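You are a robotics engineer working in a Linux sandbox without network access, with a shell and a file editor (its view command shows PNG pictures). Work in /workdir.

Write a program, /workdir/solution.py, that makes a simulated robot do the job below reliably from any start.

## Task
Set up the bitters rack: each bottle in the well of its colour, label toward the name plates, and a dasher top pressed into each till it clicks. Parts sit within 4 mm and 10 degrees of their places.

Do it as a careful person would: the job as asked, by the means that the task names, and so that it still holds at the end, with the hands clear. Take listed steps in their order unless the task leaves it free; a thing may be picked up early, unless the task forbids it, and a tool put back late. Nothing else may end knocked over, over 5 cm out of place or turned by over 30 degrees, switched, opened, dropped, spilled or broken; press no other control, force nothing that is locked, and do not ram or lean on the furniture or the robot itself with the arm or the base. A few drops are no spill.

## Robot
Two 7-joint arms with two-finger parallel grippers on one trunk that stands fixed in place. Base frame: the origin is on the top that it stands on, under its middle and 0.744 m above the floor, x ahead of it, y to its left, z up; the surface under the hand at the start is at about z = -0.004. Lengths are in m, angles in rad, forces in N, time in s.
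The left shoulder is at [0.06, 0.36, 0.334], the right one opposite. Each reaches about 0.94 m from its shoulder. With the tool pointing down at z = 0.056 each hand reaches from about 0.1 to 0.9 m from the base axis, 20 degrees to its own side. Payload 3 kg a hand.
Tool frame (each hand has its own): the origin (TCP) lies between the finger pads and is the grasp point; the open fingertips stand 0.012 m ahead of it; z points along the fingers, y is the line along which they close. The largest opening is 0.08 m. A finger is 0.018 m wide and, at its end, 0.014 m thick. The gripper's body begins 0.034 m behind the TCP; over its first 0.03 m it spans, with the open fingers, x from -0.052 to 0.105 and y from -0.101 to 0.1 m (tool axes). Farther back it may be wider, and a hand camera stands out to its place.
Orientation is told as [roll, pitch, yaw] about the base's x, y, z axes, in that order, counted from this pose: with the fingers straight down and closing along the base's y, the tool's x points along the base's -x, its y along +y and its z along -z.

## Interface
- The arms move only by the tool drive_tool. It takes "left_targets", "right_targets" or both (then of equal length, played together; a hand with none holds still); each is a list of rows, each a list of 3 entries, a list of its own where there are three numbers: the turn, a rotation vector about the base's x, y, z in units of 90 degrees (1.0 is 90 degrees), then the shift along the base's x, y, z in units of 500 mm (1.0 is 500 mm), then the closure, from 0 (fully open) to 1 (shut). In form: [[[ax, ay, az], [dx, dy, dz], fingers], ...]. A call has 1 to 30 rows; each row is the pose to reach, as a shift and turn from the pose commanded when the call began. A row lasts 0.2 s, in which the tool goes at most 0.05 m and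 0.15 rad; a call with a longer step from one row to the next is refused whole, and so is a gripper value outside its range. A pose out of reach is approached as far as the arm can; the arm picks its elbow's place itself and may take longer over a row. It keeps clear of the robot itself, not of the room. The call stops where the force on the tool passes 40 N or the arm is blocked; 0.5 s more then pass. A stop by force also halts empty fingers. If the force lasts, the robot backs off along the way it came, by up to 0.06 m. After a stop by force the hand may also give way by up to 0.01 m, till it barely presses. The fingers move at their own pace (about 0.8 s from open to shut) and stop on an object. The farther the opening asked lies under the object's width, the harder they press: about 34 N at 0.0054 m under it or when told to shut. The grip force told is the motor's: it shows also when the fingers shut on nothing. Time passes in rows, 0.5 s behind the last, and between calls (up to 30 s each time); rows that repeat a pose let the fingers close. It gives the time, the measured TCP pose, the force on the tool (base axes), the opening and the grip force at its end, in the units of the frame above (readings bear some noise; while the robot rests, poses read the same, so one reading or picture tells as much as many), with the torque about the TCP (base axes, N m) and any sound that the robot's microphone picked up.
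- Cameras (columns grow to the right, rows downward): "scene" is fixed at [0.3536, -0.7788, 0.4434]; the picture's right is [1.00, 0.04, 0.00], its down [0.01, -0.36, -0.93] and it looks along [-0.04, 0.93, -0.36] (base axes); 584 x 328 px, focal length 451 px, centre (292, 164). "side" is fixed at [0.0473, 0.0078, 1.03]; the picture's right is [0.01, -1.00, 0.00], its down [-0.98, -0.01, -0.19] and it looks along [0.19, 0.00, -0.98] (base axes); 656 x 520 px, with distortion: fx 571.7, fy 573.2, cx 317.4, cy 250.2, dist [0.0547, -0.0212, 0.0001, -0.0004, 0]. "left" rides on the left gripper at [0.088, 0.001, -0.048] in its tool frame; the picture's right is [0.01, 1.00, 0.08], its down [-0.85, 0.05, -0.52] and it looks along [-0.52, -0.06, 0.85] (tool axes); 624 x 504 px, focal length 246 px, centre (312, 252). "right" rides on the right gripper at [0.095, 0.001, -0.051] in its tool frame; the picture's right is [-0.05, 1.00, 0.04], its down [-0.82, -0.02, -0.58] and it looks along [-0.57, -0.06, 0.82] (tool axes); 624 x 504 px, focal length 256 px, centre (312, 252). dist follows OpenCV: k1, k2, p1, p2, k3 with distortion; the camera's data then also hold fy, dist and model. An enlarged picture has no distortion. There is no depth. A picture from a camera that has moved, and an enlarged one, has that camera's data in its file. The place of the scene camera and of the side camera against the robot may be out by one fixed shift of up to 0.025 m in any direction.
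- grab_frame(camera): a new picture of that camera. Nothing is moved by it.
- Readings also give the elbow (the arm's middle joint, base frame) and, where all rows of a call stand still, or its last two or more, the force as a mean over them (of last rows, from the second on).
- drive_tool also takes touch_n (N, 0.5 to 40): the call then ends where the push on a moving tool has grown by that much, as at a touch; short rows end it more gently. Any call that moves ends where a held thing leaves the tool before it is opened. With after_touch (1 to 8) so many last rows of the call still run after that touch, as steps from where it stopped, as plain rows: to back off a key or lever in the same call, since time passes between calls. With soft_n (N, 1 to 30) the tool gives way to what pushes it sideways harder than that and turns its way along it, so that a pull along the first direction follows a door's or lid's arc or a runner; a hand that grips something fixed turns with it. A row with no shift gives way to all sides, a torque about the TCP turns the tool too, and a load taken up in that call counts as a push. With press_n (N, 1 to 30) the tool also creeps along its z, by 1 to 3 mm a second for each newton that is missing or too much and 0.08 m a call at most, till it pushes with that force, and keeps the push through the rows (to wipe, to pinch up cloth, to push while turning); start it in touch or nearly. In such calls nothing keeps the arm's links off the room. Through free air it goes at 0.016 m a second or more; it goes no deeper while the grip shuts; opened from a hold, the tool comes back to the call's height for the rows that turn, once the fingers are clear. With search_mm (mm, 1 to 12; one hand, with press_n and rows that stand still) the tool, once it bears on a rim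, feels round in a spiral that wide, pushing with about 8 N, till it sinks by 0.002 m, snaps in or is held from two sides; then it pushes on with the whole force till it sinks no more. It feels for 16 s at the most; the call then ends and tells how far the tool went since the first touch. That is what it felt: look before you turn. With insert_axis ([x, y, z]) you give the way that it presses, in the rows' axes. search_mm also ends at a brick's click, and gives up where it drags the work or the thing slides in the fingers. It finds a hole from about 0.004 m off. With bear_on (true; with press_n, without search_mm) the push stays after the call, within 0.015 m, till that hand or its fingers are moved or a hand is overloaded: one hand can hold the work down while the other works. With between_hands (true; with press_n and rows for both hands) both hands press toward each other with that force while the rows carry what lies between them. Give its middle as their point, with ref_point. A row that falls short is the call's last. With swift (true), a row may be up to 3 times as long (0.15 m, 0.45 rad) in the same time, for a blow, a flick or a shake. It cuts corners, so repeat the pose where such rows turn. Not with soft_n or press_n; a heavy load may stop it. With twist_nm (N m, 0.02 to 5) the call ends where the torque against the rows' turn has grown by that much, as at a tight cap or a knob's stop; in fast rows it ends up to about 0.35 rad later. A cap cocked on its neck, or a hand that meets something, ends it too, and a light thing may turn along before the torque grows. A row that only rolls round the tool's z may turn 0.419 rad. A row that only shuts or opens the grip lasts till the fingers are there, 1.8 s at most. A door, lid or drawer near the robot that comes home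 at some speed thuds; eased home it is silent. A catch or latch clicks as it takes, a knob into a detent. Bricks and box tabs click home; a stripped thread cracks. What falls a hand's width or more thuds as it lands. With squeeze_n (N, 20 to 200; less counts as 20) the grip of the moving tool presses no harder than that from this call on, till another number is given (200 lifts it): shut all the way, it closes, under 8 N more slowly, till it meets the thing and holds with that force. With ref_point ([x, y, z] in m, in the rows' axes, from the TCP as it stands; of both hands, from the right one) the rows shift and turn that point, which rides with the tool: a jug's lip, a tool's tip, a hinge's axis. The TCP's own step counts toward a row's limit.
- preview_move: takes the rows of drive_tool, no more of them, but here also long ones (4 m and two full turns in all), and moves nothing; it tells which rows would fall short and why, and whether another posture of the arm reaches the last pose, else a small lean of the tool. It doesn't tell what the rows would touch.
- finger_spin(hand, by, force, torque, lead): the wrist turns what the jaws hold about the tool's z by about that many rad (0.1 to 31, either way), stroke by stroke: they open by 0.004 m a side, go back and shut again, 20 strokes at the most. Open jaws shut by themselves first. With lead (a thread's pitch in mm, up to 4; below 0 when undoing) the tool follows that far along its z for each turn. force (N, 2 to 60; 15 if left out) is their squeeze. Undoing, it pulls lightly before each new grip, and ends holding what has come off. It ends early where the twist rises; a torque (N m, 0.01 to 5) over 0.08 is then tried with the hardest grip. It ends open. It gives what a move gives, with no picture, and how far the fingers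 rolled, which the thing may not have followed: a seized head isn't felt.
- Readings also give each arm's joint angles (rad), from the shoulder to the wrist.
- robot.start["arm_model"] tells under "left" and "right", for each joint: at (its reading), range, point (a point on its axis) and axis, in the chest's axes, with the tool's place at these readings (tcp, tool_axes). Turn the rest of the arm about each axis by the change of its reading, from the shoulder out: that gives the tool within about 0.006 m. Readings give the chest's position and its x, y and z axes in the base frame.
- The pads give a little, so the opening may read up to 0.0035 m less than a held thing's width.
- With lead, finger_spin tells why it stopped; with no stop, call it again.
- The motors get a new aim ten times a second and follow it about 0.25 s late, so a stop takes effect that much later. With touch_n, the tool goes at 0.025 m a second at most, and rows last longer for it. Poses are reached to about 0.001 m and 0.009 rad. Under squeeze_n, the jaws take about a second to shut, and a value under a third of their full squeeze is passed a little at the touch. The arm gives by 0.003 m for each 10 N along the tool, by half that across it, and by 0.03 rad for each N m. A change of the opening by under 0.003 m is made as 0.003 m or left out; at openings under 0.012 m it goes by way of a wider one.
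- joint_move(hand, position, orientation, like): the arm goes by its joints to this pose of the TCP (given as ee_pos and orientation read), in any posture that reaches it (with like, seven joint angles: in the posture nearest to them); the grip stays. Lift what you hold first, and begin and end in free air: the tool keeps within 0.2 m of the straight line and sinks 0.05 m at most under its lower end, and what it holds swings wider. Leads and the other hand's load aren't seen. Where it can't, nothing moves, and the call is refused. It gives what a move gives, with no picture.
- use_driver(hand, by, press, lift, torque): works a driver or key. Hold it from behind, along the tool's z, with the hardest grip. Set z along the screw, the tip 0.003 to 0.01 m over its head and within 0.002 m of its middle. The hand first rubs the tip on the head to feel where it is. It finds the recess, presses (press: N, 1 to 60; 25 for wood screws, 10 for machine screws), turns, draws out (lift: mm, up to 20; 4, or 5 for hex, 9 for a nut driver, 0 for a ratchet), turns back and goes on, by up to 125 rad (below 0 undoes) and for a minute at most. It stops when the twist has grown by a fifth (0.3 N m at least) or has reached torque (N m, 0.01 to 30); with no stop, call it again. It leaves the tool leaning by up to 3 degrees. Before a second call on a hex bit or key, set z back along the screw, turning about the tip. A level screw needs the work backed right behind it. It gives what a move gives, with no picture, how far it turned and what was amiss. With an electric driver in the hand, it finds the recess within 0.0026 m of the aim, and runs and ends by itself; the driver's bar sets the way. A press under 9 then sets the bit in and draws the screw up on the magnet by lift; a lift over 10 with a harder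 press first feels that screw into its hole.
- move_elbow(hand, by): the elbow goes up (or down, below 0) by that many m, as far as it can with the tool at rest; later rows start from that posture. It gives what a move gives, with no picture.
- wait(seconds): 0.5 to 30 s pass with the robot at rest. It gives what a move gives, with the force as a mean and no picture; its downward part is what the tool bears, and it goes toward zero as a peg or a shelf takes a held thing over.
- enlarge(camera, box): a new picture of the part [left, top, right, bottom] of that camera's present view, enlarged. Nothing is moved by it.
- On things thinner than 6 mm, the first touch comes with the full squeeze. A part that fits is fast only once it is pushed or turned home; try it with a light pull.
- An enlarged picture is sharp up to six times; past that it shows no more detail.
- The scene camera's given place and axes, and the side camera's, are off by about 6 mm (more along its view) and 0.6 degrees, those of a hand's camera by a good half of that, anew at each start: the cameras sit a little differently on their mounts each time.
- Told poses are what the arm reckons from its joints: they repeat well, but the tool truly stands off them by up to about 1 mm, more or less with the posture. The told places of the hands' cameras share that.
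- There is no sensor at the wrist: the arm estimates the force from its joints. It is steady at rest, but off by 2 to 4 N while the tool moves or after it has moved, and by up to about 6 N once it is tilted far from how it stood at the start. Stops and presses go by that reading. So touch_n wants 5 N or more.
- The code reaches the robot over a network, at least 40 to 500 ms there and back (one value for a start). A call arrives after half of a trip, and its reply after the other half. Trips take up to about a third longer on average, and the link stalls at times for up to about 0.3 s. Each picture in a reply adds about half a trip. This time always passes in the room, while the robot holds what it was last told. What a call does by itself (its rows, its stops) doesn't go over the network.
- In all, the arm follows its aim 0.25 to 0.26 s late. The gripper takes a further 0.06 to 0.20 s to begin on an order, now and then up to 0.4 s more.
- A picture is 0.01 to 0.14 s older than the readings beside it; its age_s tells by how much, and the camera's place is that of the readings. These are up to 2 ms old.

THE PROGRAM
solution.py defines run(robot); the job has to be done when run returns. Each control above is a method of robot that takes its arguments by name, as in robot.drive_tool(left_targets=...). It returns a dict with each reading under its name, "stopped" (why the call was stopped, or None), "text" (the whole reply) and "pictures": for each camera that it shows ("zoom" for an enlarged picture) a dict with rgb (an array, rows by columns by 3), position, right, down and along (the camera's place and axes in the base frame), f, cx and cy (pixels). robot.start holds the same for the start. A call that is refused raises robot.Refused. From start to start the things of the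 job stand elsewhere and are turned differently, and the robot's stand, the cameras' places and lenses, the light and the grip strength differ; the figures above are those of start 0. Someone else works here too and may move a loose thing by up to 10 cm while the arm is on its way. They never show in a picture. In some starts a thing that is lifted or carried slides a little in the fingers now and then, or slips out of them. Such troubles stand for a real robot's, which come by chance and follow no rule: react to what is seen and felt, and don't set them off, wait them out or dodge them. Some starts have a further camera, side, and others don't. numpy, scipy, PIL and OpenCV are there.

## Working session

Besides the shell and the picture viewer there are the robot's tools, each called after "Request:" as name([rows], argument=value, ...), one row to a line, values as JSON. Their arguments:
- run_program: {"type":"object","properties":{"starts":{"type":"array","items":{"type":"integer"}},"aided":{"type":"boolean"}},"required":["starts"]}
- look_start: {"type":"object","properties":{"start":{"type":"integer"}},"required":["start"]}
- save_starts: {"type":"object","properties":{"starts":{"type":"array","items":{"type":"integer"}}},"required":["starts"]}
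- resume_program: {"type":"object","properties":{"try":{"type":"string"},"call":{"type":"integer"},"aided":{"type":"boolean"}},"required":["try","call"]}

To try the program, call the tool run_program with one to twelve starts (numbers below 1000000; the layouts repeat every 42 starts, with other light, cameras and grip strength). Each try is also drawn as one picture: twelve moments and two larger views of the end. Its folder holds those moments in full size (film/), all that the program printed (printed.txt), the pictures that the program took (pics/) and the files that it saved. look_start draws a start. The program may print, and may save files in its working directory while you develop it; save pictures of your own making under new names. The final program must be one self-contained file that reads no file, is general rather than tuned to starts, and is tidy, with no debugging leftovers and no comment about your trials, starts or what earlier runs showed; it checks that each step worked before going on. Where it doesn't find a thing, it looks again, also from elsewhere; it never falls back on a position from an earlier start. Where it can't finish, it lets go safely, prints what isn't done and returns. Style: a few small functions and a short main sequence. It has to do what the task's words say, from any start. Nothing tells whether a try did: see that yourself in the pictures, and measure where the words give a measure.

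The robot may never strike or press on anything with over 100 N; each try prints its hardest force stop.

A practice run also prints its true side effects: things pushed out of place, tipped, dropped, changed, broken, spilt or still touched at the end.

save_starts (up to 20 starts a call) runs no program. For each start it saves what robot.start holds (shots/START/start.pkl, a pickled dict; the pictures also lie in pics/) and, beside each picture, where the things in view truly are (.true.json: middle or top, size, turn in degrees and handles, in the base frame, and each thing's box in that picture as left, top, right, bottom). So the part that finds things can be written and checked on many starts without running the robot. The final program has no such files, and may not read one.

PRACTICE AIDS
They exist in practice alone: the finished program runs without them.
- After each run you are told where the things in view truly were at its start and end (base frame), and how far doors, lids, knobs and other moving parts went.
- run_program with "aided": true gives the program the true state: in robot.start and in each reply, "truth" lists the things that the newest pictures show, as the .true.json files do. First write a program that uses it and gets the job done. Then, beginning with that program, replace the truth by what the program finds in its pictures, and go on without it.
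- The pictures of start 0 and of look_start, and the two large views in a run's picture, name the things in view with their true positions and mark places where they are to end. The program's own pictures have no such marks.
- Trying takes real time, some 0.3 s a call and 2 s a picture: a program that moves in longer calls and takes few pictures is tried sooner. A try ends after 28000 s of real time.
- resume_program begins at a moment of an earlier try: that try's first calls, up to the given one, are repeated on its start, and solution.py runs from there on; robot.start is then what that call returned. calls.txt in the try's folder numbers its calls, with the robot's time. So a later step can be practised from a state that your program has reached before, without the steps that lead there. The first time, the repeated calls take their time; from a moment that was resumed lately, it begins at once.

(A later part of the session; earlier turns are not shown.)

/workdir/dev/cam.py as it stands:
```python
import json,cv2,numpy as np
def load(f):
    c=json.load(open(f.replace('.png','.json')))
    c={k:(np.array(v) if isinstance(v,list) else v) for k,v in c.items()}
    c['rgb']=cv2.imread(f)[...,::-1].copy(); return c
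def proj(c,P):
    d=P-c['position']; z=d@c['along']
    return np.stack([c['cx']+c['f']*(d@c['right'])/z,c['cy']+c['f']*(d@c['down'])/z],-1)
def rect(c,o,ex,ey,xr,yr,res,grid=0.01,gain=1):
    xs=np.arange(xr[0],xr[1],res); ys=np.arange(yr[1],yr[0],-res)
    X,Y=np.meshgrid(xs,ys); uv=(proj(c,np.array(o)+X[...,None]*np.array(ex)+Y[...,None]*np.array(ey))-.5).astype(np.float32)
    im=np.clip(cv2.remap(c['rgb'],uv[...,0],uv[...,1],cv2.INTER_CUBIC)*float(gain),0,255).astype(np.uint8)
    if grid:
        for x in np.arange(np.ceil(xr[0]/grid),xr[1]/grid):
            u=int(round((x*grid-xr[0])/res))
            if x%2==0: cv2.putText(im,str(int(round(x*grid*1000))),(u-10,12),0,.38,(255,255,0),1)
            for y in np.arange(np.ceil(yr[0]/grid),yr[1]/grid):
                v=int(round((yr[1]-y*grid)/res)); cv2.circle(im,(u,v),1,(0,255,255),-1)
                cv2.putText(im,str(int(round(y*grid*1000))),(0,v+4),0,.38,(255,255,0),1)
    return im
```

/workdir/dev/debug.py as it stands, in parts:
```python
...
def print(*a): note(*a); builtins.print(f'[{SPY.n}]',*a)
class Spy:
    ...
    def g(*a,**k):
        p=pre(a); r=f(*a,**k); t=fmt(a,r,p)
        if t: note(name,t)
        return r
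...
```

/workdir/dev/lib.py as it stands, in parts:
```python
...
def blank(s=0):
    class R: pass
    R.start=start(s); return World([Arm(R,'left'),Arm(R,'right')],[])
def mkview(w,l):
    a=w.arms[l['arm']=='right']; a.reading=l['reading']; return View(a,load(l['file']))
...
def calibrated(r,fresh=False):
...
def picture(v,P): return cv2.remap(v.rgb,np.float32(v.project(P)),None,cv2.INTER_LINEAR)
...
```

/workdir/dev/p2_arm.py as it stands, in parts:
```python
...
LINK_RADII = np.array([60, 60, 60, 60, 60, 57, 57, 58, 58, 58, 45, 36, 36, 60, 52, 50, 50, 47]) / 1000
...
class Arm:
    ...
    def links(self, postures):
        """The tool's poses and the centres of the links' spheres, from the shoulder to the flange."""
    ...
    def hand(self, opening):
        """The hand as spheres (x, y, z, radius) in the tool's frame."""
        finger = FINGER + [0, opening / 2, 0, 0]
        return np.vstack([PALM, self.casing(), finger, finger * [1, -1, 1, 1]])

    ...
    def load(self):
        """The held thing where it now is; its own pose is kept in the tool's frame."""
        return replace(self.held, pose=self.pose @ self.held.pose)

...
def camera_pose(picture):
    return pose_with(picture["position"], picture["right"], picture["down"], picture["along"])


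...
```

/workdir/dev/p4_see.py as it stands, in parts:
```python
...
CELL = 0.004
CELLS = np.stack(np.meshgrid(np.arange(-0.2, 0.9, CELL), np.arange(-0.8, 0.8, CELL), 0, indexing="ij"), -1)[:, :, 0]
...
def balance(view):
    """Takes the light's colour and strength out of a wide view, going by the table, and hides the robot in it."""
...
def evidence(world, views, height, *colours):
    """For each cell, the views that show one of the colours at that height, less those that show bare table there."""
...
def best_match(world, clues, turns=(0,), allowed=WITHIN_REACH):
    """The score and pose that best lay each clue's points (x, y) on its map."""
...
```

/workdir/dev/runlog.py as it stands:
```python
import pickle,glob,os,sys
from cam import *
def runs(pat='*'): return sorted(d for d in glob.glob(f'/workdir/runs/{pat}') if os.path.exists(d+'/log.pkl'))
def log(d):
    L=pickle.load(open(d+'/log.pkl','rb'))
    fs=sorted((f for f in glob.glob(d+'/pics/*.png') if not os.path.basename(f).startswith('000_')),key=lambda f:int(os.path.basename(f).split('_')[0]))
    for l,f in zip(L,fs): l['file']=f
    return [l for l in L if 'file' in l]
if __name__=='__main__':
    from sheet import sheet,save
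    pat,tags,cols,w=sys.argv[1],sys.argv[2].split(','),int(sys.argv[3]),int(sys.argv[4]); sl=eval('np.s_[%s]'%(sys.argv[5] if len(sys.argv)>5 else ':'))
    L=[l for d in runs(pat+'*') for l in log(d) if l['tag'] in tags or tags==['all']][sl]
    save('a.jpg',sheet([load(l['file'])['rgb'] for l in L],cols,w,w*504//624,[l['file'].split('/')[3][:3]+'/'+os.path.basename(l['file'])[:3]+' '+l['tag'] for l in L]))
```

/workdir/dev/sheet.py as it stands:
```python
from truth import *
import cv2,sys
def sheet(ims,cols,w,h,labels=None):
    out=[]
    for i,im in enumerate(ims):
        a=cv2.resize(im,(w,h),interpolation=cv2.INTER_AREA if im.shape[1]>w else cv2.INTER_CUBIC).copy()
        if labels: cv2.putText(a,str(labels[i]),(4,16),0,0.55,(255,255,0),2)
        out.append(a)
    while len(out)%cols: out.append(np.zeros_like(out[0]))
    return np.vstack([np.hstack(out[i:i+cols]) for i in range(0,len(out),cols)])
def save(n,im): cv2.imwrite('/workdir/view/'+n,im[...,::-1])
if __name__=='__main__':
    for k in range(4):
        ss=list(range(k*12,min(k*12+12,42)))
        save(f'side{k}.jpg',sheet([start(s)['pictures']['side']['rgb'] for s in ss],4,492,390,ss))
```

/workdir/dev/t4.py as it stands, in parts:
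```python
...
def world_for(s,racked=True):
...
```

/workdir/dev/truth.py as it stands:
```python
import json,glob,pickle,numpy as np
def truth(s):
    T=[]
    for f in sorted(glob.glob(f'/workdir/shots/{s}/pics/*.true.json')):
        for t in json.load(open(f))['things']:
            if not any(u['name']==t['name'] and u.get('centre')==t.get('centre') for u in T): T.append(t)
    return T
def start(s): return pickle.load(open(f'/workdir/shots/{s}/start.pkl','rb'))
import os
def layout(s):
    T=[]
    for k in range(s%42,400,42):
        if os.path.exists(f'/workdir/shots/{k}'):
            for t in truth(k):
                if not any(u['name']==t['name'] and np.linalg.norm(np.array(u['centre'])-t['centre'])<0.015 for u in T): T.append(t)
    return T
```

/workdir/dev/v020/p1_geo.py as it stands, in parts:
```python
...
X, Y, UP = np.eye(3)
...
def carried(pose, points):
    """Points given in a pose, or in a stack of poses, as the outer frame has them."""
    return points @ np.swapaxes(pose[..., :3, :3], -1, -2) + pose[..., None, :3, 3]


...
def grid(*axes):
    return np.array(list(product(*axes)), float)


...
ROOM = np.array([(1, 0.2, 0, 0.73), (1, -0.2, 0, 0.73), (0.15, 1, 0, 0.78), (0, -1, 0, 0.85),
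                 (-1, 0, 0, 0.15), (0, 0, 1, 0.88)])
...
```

```bash
cd /workdir/dev; cat > u5.py <<'E'
from u2 import *
w=world_for(30); a=w.arms[0]
for q in ([-0.661, -0.365, -0.105, 2.552, 0.038, 1.581, -0.204],[-0.87, -0.44, -0.19, 2.92, -0.03, 1.25, 0.02],a.rest):
    P,l=a.links(np.array([q])); h=a.hand(.08); C=carried(P[0],h[:,:3]); k=(C@ROOM[2,:3]+h[:,3]).argmax(); print(P[0,:3,3],C[k],h[k],C[k]@ROOM[2,:3]+h[k,3],(l[0]@ROOM[2,:3]+LINK_RADII).max())
r='/workdir/runs/021_start30'; w,L=calibrated(r)
S=[l for l in L if l['tag']=='survey'][:3]
ims=[]
for l in S:
    v=mkview(w,l); g=np.mgrid[.9:-.3:-.0025,1.0:-.2:-.0025]; im=picture(v,g[0][...,None]*X+g[1][...,None]*Y+UP*w.height)
    for y in np.arange(0,1.01,.1): cv2.line(im,(int((1-y)/.0025),470),(int((1-y)/.0025),480 if abs(y-.5)>.01 else 440),(0,255,255))
    cv2.line(im,(int((1-.78+.15*.9)/.0025),0),(int((1-.78-.15*.3)/.0025),480),(0,255,255)); ims.append(im)
save('a.jpg',sheet(ims+[load(l['file'])['rgb'] for l in S],3,480,480,['']*6))
E
OMP_NUM_THREADS=1 python3 u5.py; cat ortho.py
```

```text
[0.27 0.54 0.28] [0.26 0.64 0.34] [ 0.    0.07 -0.08  0.03] 0.7069357375844297 0.7548644691260307
[0.17 0.53 0.18] [0.12 0.61 0.24] [ 0.    0.07 -0.08  0.03] 0.6552921621068654 0.7322550210663765
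[0.38 0.47 0.44] [0.41 0.57 0.55] [ 0.03  0.06 -0.12  0.03] 0.6595082101569124 0.6757535622531825
from truth import *
from cam import *
from sheet import sheet,save
ims=[];ss=list(range(0,42,2))
for s in ss:
    S=start(s); out=None
    for h in ('left','right'):
        c={k:np.array(v) for k,v in S['pictures'][h].items()}
        im=rect(c,[0,0,-.004],[0,-1,0],[1,0,0],(-1,1),(-.3,1.0),.008,0)
        if out is None: out=im
        else: out[:,125:]=im[:,125:]
    for x in (0.6,0.7,0.8): out[int((1-x)/.008),::3]=(255,0,0)
    for y in (-.8,.8): out[::3,int((1-y)/.008)]=(255,0,0)
    for t in layout(s):
        cv2.circle(out,(int((1-t['centre'][1])/.008),int((1-t['centre'][0])/.008)),2,(0,255,0),-1)
    ims.append(out)
save('a.jpg',sheet(ims,5,300,195,ss))
```

View /workdir/view/a.jpg

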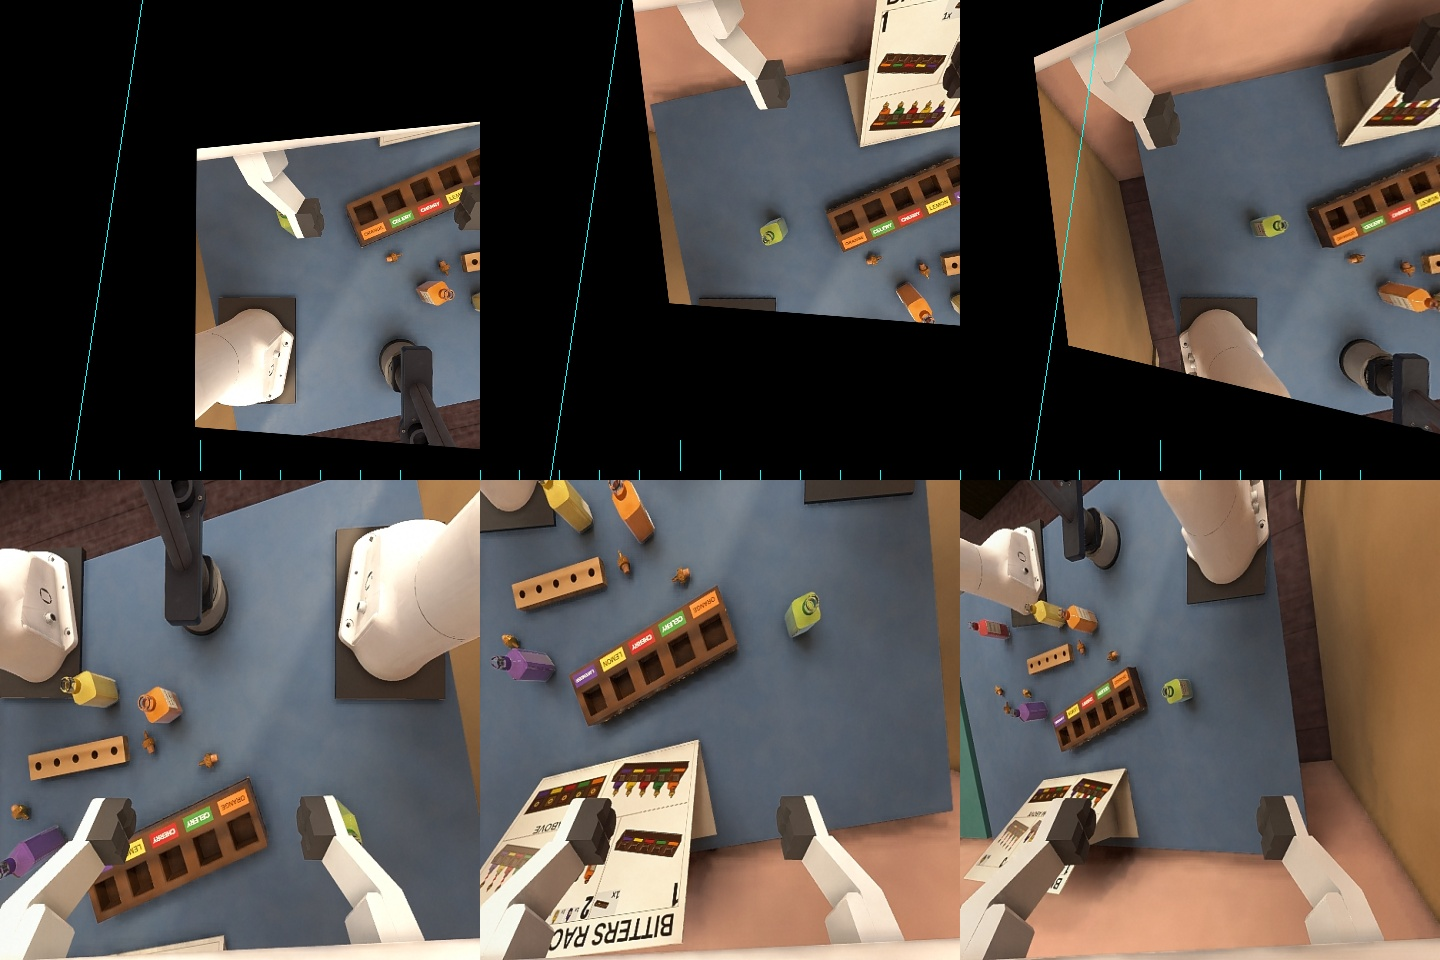

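```bash
cd /workdir/dev
cat > u6.py <<'E'
from lib import *
ims=[];lab=[];seen=set()
for r in runs('02*')+runs('01[5-9]*'):
    s=int(r.split('start')[1])%42
    if s in seen: continue
    seen.add(s)
    w=blank(); L=log(r); V=[balance(mkview(w,l)) for l in [l for l in L if l['tag']=='survey'][:6]]
    bare=evidence(w,V,0); pickle.dump(np.float32(bare),open(f'/tmp/bare{s}.pkl','wb'))
    b=np.minimum(bare,1)
    def rim(d): return np.vstack([grid(np.arange(-0.6,0,0.04),[d]),grid([d],np.arange(-1.0,0,0.06))])
    score,P=best_match(w,[(b,rim(-0.015)),(-b,rim(0.015))],range(-16,17,2),(CELLS[...,0]>.4)&(CELLS[...,1]>.3))
    im=np.uint8(np.dstack([b]*3)*200)
    for p in carried(P,np.c_[rim(0),rim(0)[:,0]*0]): cv2.circle(im,(int((p[1]+.8)/CELL),int((p[0]+.2)/CELL)),3,(255,0,0),-1)
    print(s,round(score,2),P[:2,3],np.degrees(np.arctan2(P[1,0],P[0,0])).round(),'far %.3f left %.3f'%(P[:2,0]@P[:2,3],P[:2,1]@P[:2,3]))
    ims.append(im[::-1,::-1].copy()); lab.append(s)
save('a.jpg',sheet(ims,6,260,179,lab))
E
OMP_NUM_THREADS=1 python3 u6.py
```

```text
13 0.72 [0.87 0.56] -12.0 far 0.737 left 0.729
14 0.41 [0.9  0.67] -14.0 far 0.708 left 0.865
15 0.82 [0.8  0.67] 4.0 far 0.841 left 0.611
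16 0.63 [0.58 0.78] 0.0 far 0.576 left 0.784
17 0.77 [0.64 0.56] 14.0 far 0.754 left 0.393
18 0.64 [0.74 0.67] -12.0 far 0.588 left 0.812
19 0.67 [0.8  0.79] 0.0 far 0.800 left 0.788
20 0.73 [0.74 0.67] 2.0 far 0.767 left 0.646
21 0.81 [0.74 0.64] 0.0 far 0.740 left 0.640
22 0.8 [0.78 0.62] 2.0 far 0.797 left 0.589
23 0.79 [0.86 0.53] -8.0 far 0.774 left 0.646
24 0.77 [0.82 0.42] -4.0 far 0.793 left 0.476
25 0.49 [0.87 0.75] -6.0 far 0.785 left 0.835
26 0.81 [0.64 0.76] 14.0 far 0.801 left 0.584
27 0.65 [0.72 0.79] 2.0 far 0.751 left 0.766
28 0.83 [0.81 0.57] -2.0 far 0.788 left 0.600
29 0.74 [0.68 0.74] 10.0 far 0.798 left 0.611
30 0.77 [0.63 0.58] 12.0 far 0.740 left 0.440
31 0.65 [0.63 0.72] -2.0 far 0.602 left 0.741
32 0.8 [0.82 0.72] 0.0 far 0.824 left 0.720
0 0.81 [0.84 0.59] -10.0 far 0.728 left 0.730
1 0.54 [0.74 0.79] 0.0 far 0.744 left 0.792
10 0.77 [0.83 0.59] -2.0 far 0.811 left 0.617
11 0.79 [0.9 0.5] -14.0 far 0.749 left 0.698
12 0.8 [0.83 0.7 ] -2.0 far 0.803 left 0.728
2 0.76 [0.66 0.76] 12.0 far 0.799 left 0.603
4 0.94 [0.75 0.59] 6.0 far 0.806 left 0.511
5 0.72 [0.68 0.54] -14.0 far 0.528 left 0.692
6 0.85 [0.61 0.76] 14.0 far 0.777 left 0.585
7 0.81 [0.74 0.64] 2.0 far 0.762 left 0.618
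8 0.48 [0.53 0.79] 2.0 far 0.555 left 0.773
9 0.49 [0.61 0.78] 0.0 far 0.608 left 0.784
```

View /workdir/view/a.jpg

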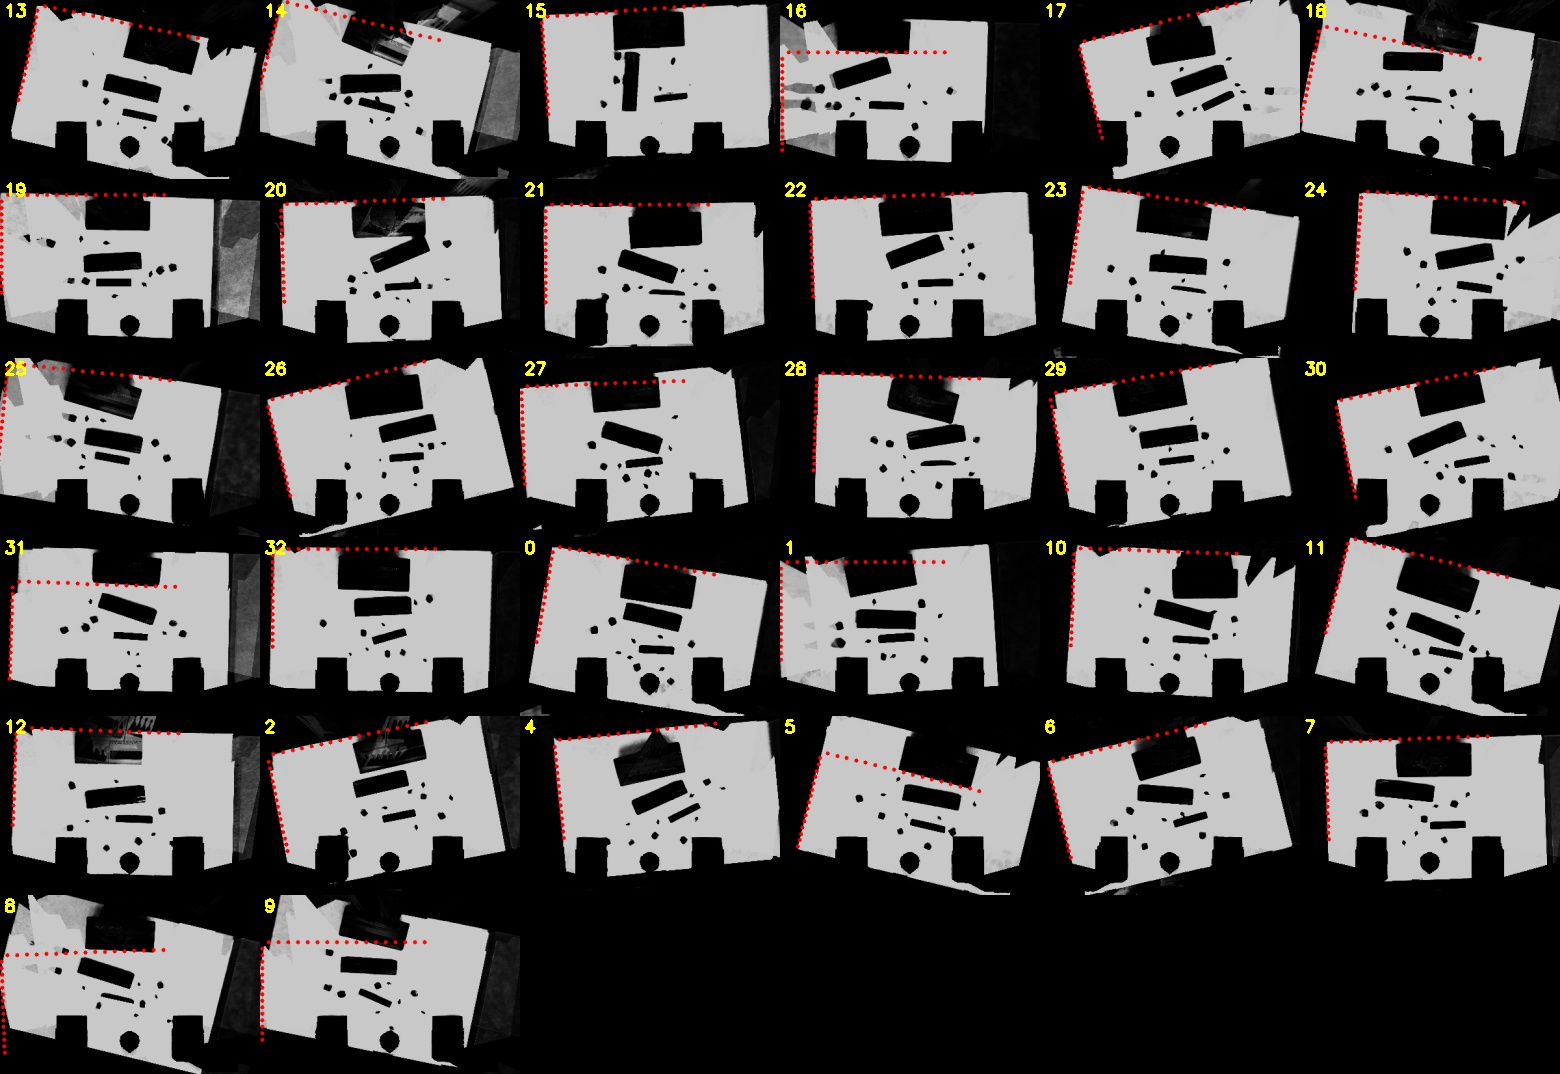

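```bash
cd /workdir/dev; cat > u7.py <<'E'
from lib import *
ims=[];lab=[]
for r,k in (('021_start25',5),('020_start19',5),('020_start16',5),('020_start17',2),('021_start24',2)):
    l=[l for l in log('/workdir/runs/'+r) if l['tag']=='survey'][k]; ims.append(load(l['file'])['rgb']); lab.append(r[4:])
ims.append(start(17)['pictures']['scene']['rgb']); lab.append('17 scene')
save('a.jpg',sheet([np.uint8(255*(np.array(i)/255)**.7) for i in ims],3,500,400,lab))
E
OMP_NUM_THREADS=1 python3 u7.py
```

```text
(no output)
```

View /workdir/view/a.jpg

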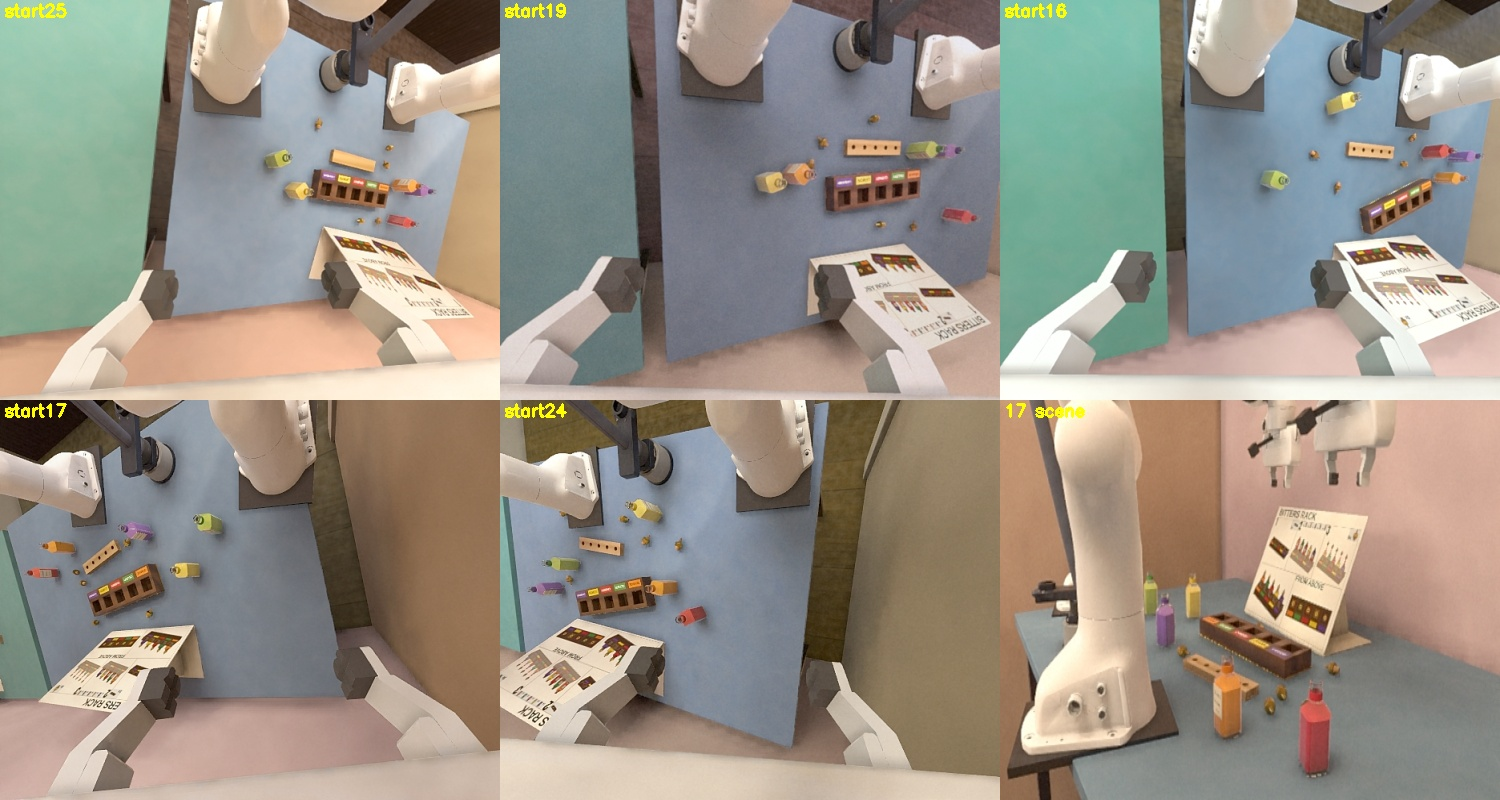

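```bash
cd /workdir/dev; cat > u8.py <<'E'
from lib import *
import glob
w=blank()
def rim(hx,hy): return np.vstack([grid(np.linspace(-hx,hx,9)[1:-1],[-hy,hy]),grid([-hx,hx],np.linspace(-hy,hy,9))])
def find(b,hx,hy,d=.015): return best_match(w,[(b,rim(hx-d,hy-d)),(-b,rim(hx+d,hy+d))],range(-16,17,2))
if sys.argv[1]=='size':
  for s in (23,20,6):
    b=np.minimum(pickle.load(open(f'/tmp/bare{s}.pkl','rb')),1)
    print(s,[round(find(b,hx,.675)[0],2) for hx in (.43,.44,.45,.46)],[round(find(b,.445,hy)[0],2) for hy in (.655,.665,.675,.685)])
else:
  ims=[];lab=[]
  for r,k in (('020_start17',2),('021_start24',2),('021_start30',2),('020_start19',5)):
    s=int(r[-2:]); b=np.minimum(pickle.load(open(f'/tmp/bare{s}.pkl','rb')),1); sc,P=find(b,.445,.675); print(sc,P[:2,3])
    S=[l for l in log('/workdir/runs/'+r) if l['tag']=='survey']; v=mkview(w,S[k]); sg=1 if k==2 else -1
    for z in (-.005,-.744):
        g=np.mgrid[.7:-.8:-.003,1.1:.4:-.003]; im=picture(v,carried(P,g[0][...,None]*X+sg*g[1][...,None]*Y+UP*z)); im=np.uint8(255*(im/255)**.6)
        for y in (.675,.8,.9): im[::6,int((1.1-y)/.003)]=(0,255,255)
        for x in (.445,.5,.6): im[int((.7-x)/.003),::6]=(0,255,255)
        ims.append(im); lab.append(f'{s} {z}')
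  save('a.jpg',sheet(ims,8,200,430,lab))
E
OMP_NUM_THREADS=1 python3 u8.py size;OMP_NUM_THREADS=1 python3 u8.py pic
```

```text
23 [np.float32(0.74), np.float32(0.76), np.float32(0.68), np.float32(0.62)] [np.float32(0.61), np.float32(0.65), np.float32(0.74), np.float32(0.69)]
20 [np.float32(0.6), np.float32(0.61), np.float32(0.5), np.float32(0.46)] [np.float32(0.49), np.float32(0.54), np.float32(0.54), np.float32(0.52)]
6 [np.float32(0.8), np.float32(0.75), np.float32(0.61), np.float32(0.6)] [np.float32(0.61), np.float32(0.72), np.float32(0.72), np.float32(0.51)]
0.49479136 [ 0.38 -0.2 ]
0.3918625 [ 0.36 -0.21]
0.59695053 [ 0.34 -0.17]
0.381087 [0.34 0.16]
```

View /workdir/view/a.jpg

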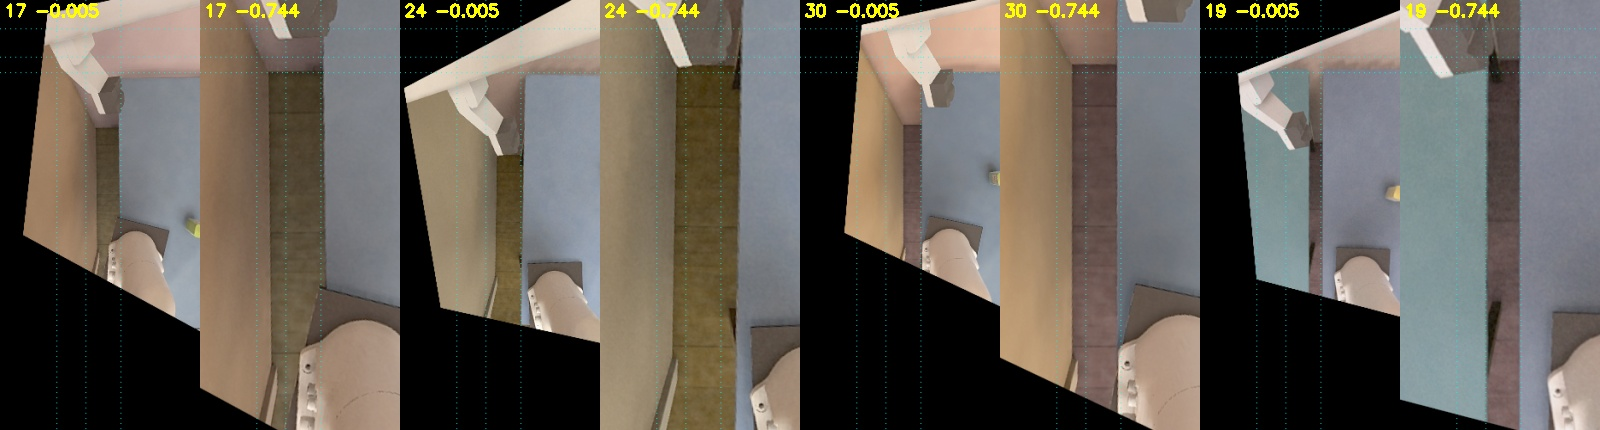

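```bash
cd /workdir/dev; cat > u9.py <<'E'
from lib import *
import json
P=np.array([start(s)['pictures']['scene']['position'] for s in range(60)]); print(P.min(0),P.max(0)); print(P[:12])
ims=[];lab=[]
for r in runs('02*'):
    s=int(r.split('start')[1]); c=P[s]
    for l in log(r):
        j=json.load(open(l['file'][:-4]+'.json')); q=carried(inv(camera_pose(j)),c[None])[0]; px=q[:2]/q[2]*j['f']+[j['cx'],j['cy']]
        if q[2]>0 and 40<px[0]<580 and 30<px[1]<250 and abs(px[0]-312)>90:
            im=load(l['file'])['rgb'].copy(); cv2.circle(im,tuple(np.int32(px).tolist()),25,(0,255,255),1); ims.append(im); lab.append(str(s)); break
    if len(ims)>=3: break
save('a.jpg',sheet(ims,3,400,320,lab))
E
OMP_NUM_THREADS=1 python3 u9.py
```

```text
[-0.98 -1.29  0.3 ] [0.95 0.72 0.77]
[[ 0.35 -0.78  0.44]
 [ 0.4  -0.71  0.44]
 [ 0.39 -0.91  0.3 ]
 [ 0.21 -0.73  0.43]
 [-0.42  0.39  0.54]
 [ 0.29 -0.82  0.5 ]
 [ 0.95 -1.03  0.43]
 [ 0.52 -0.67  0.48]
 [ 0.15 -1.11  0.61]
 [ 0.84  0.72  0.43]
 [ 0.65  0.56  0.47]
 [ 0.31 -0.77  0.53]]
```

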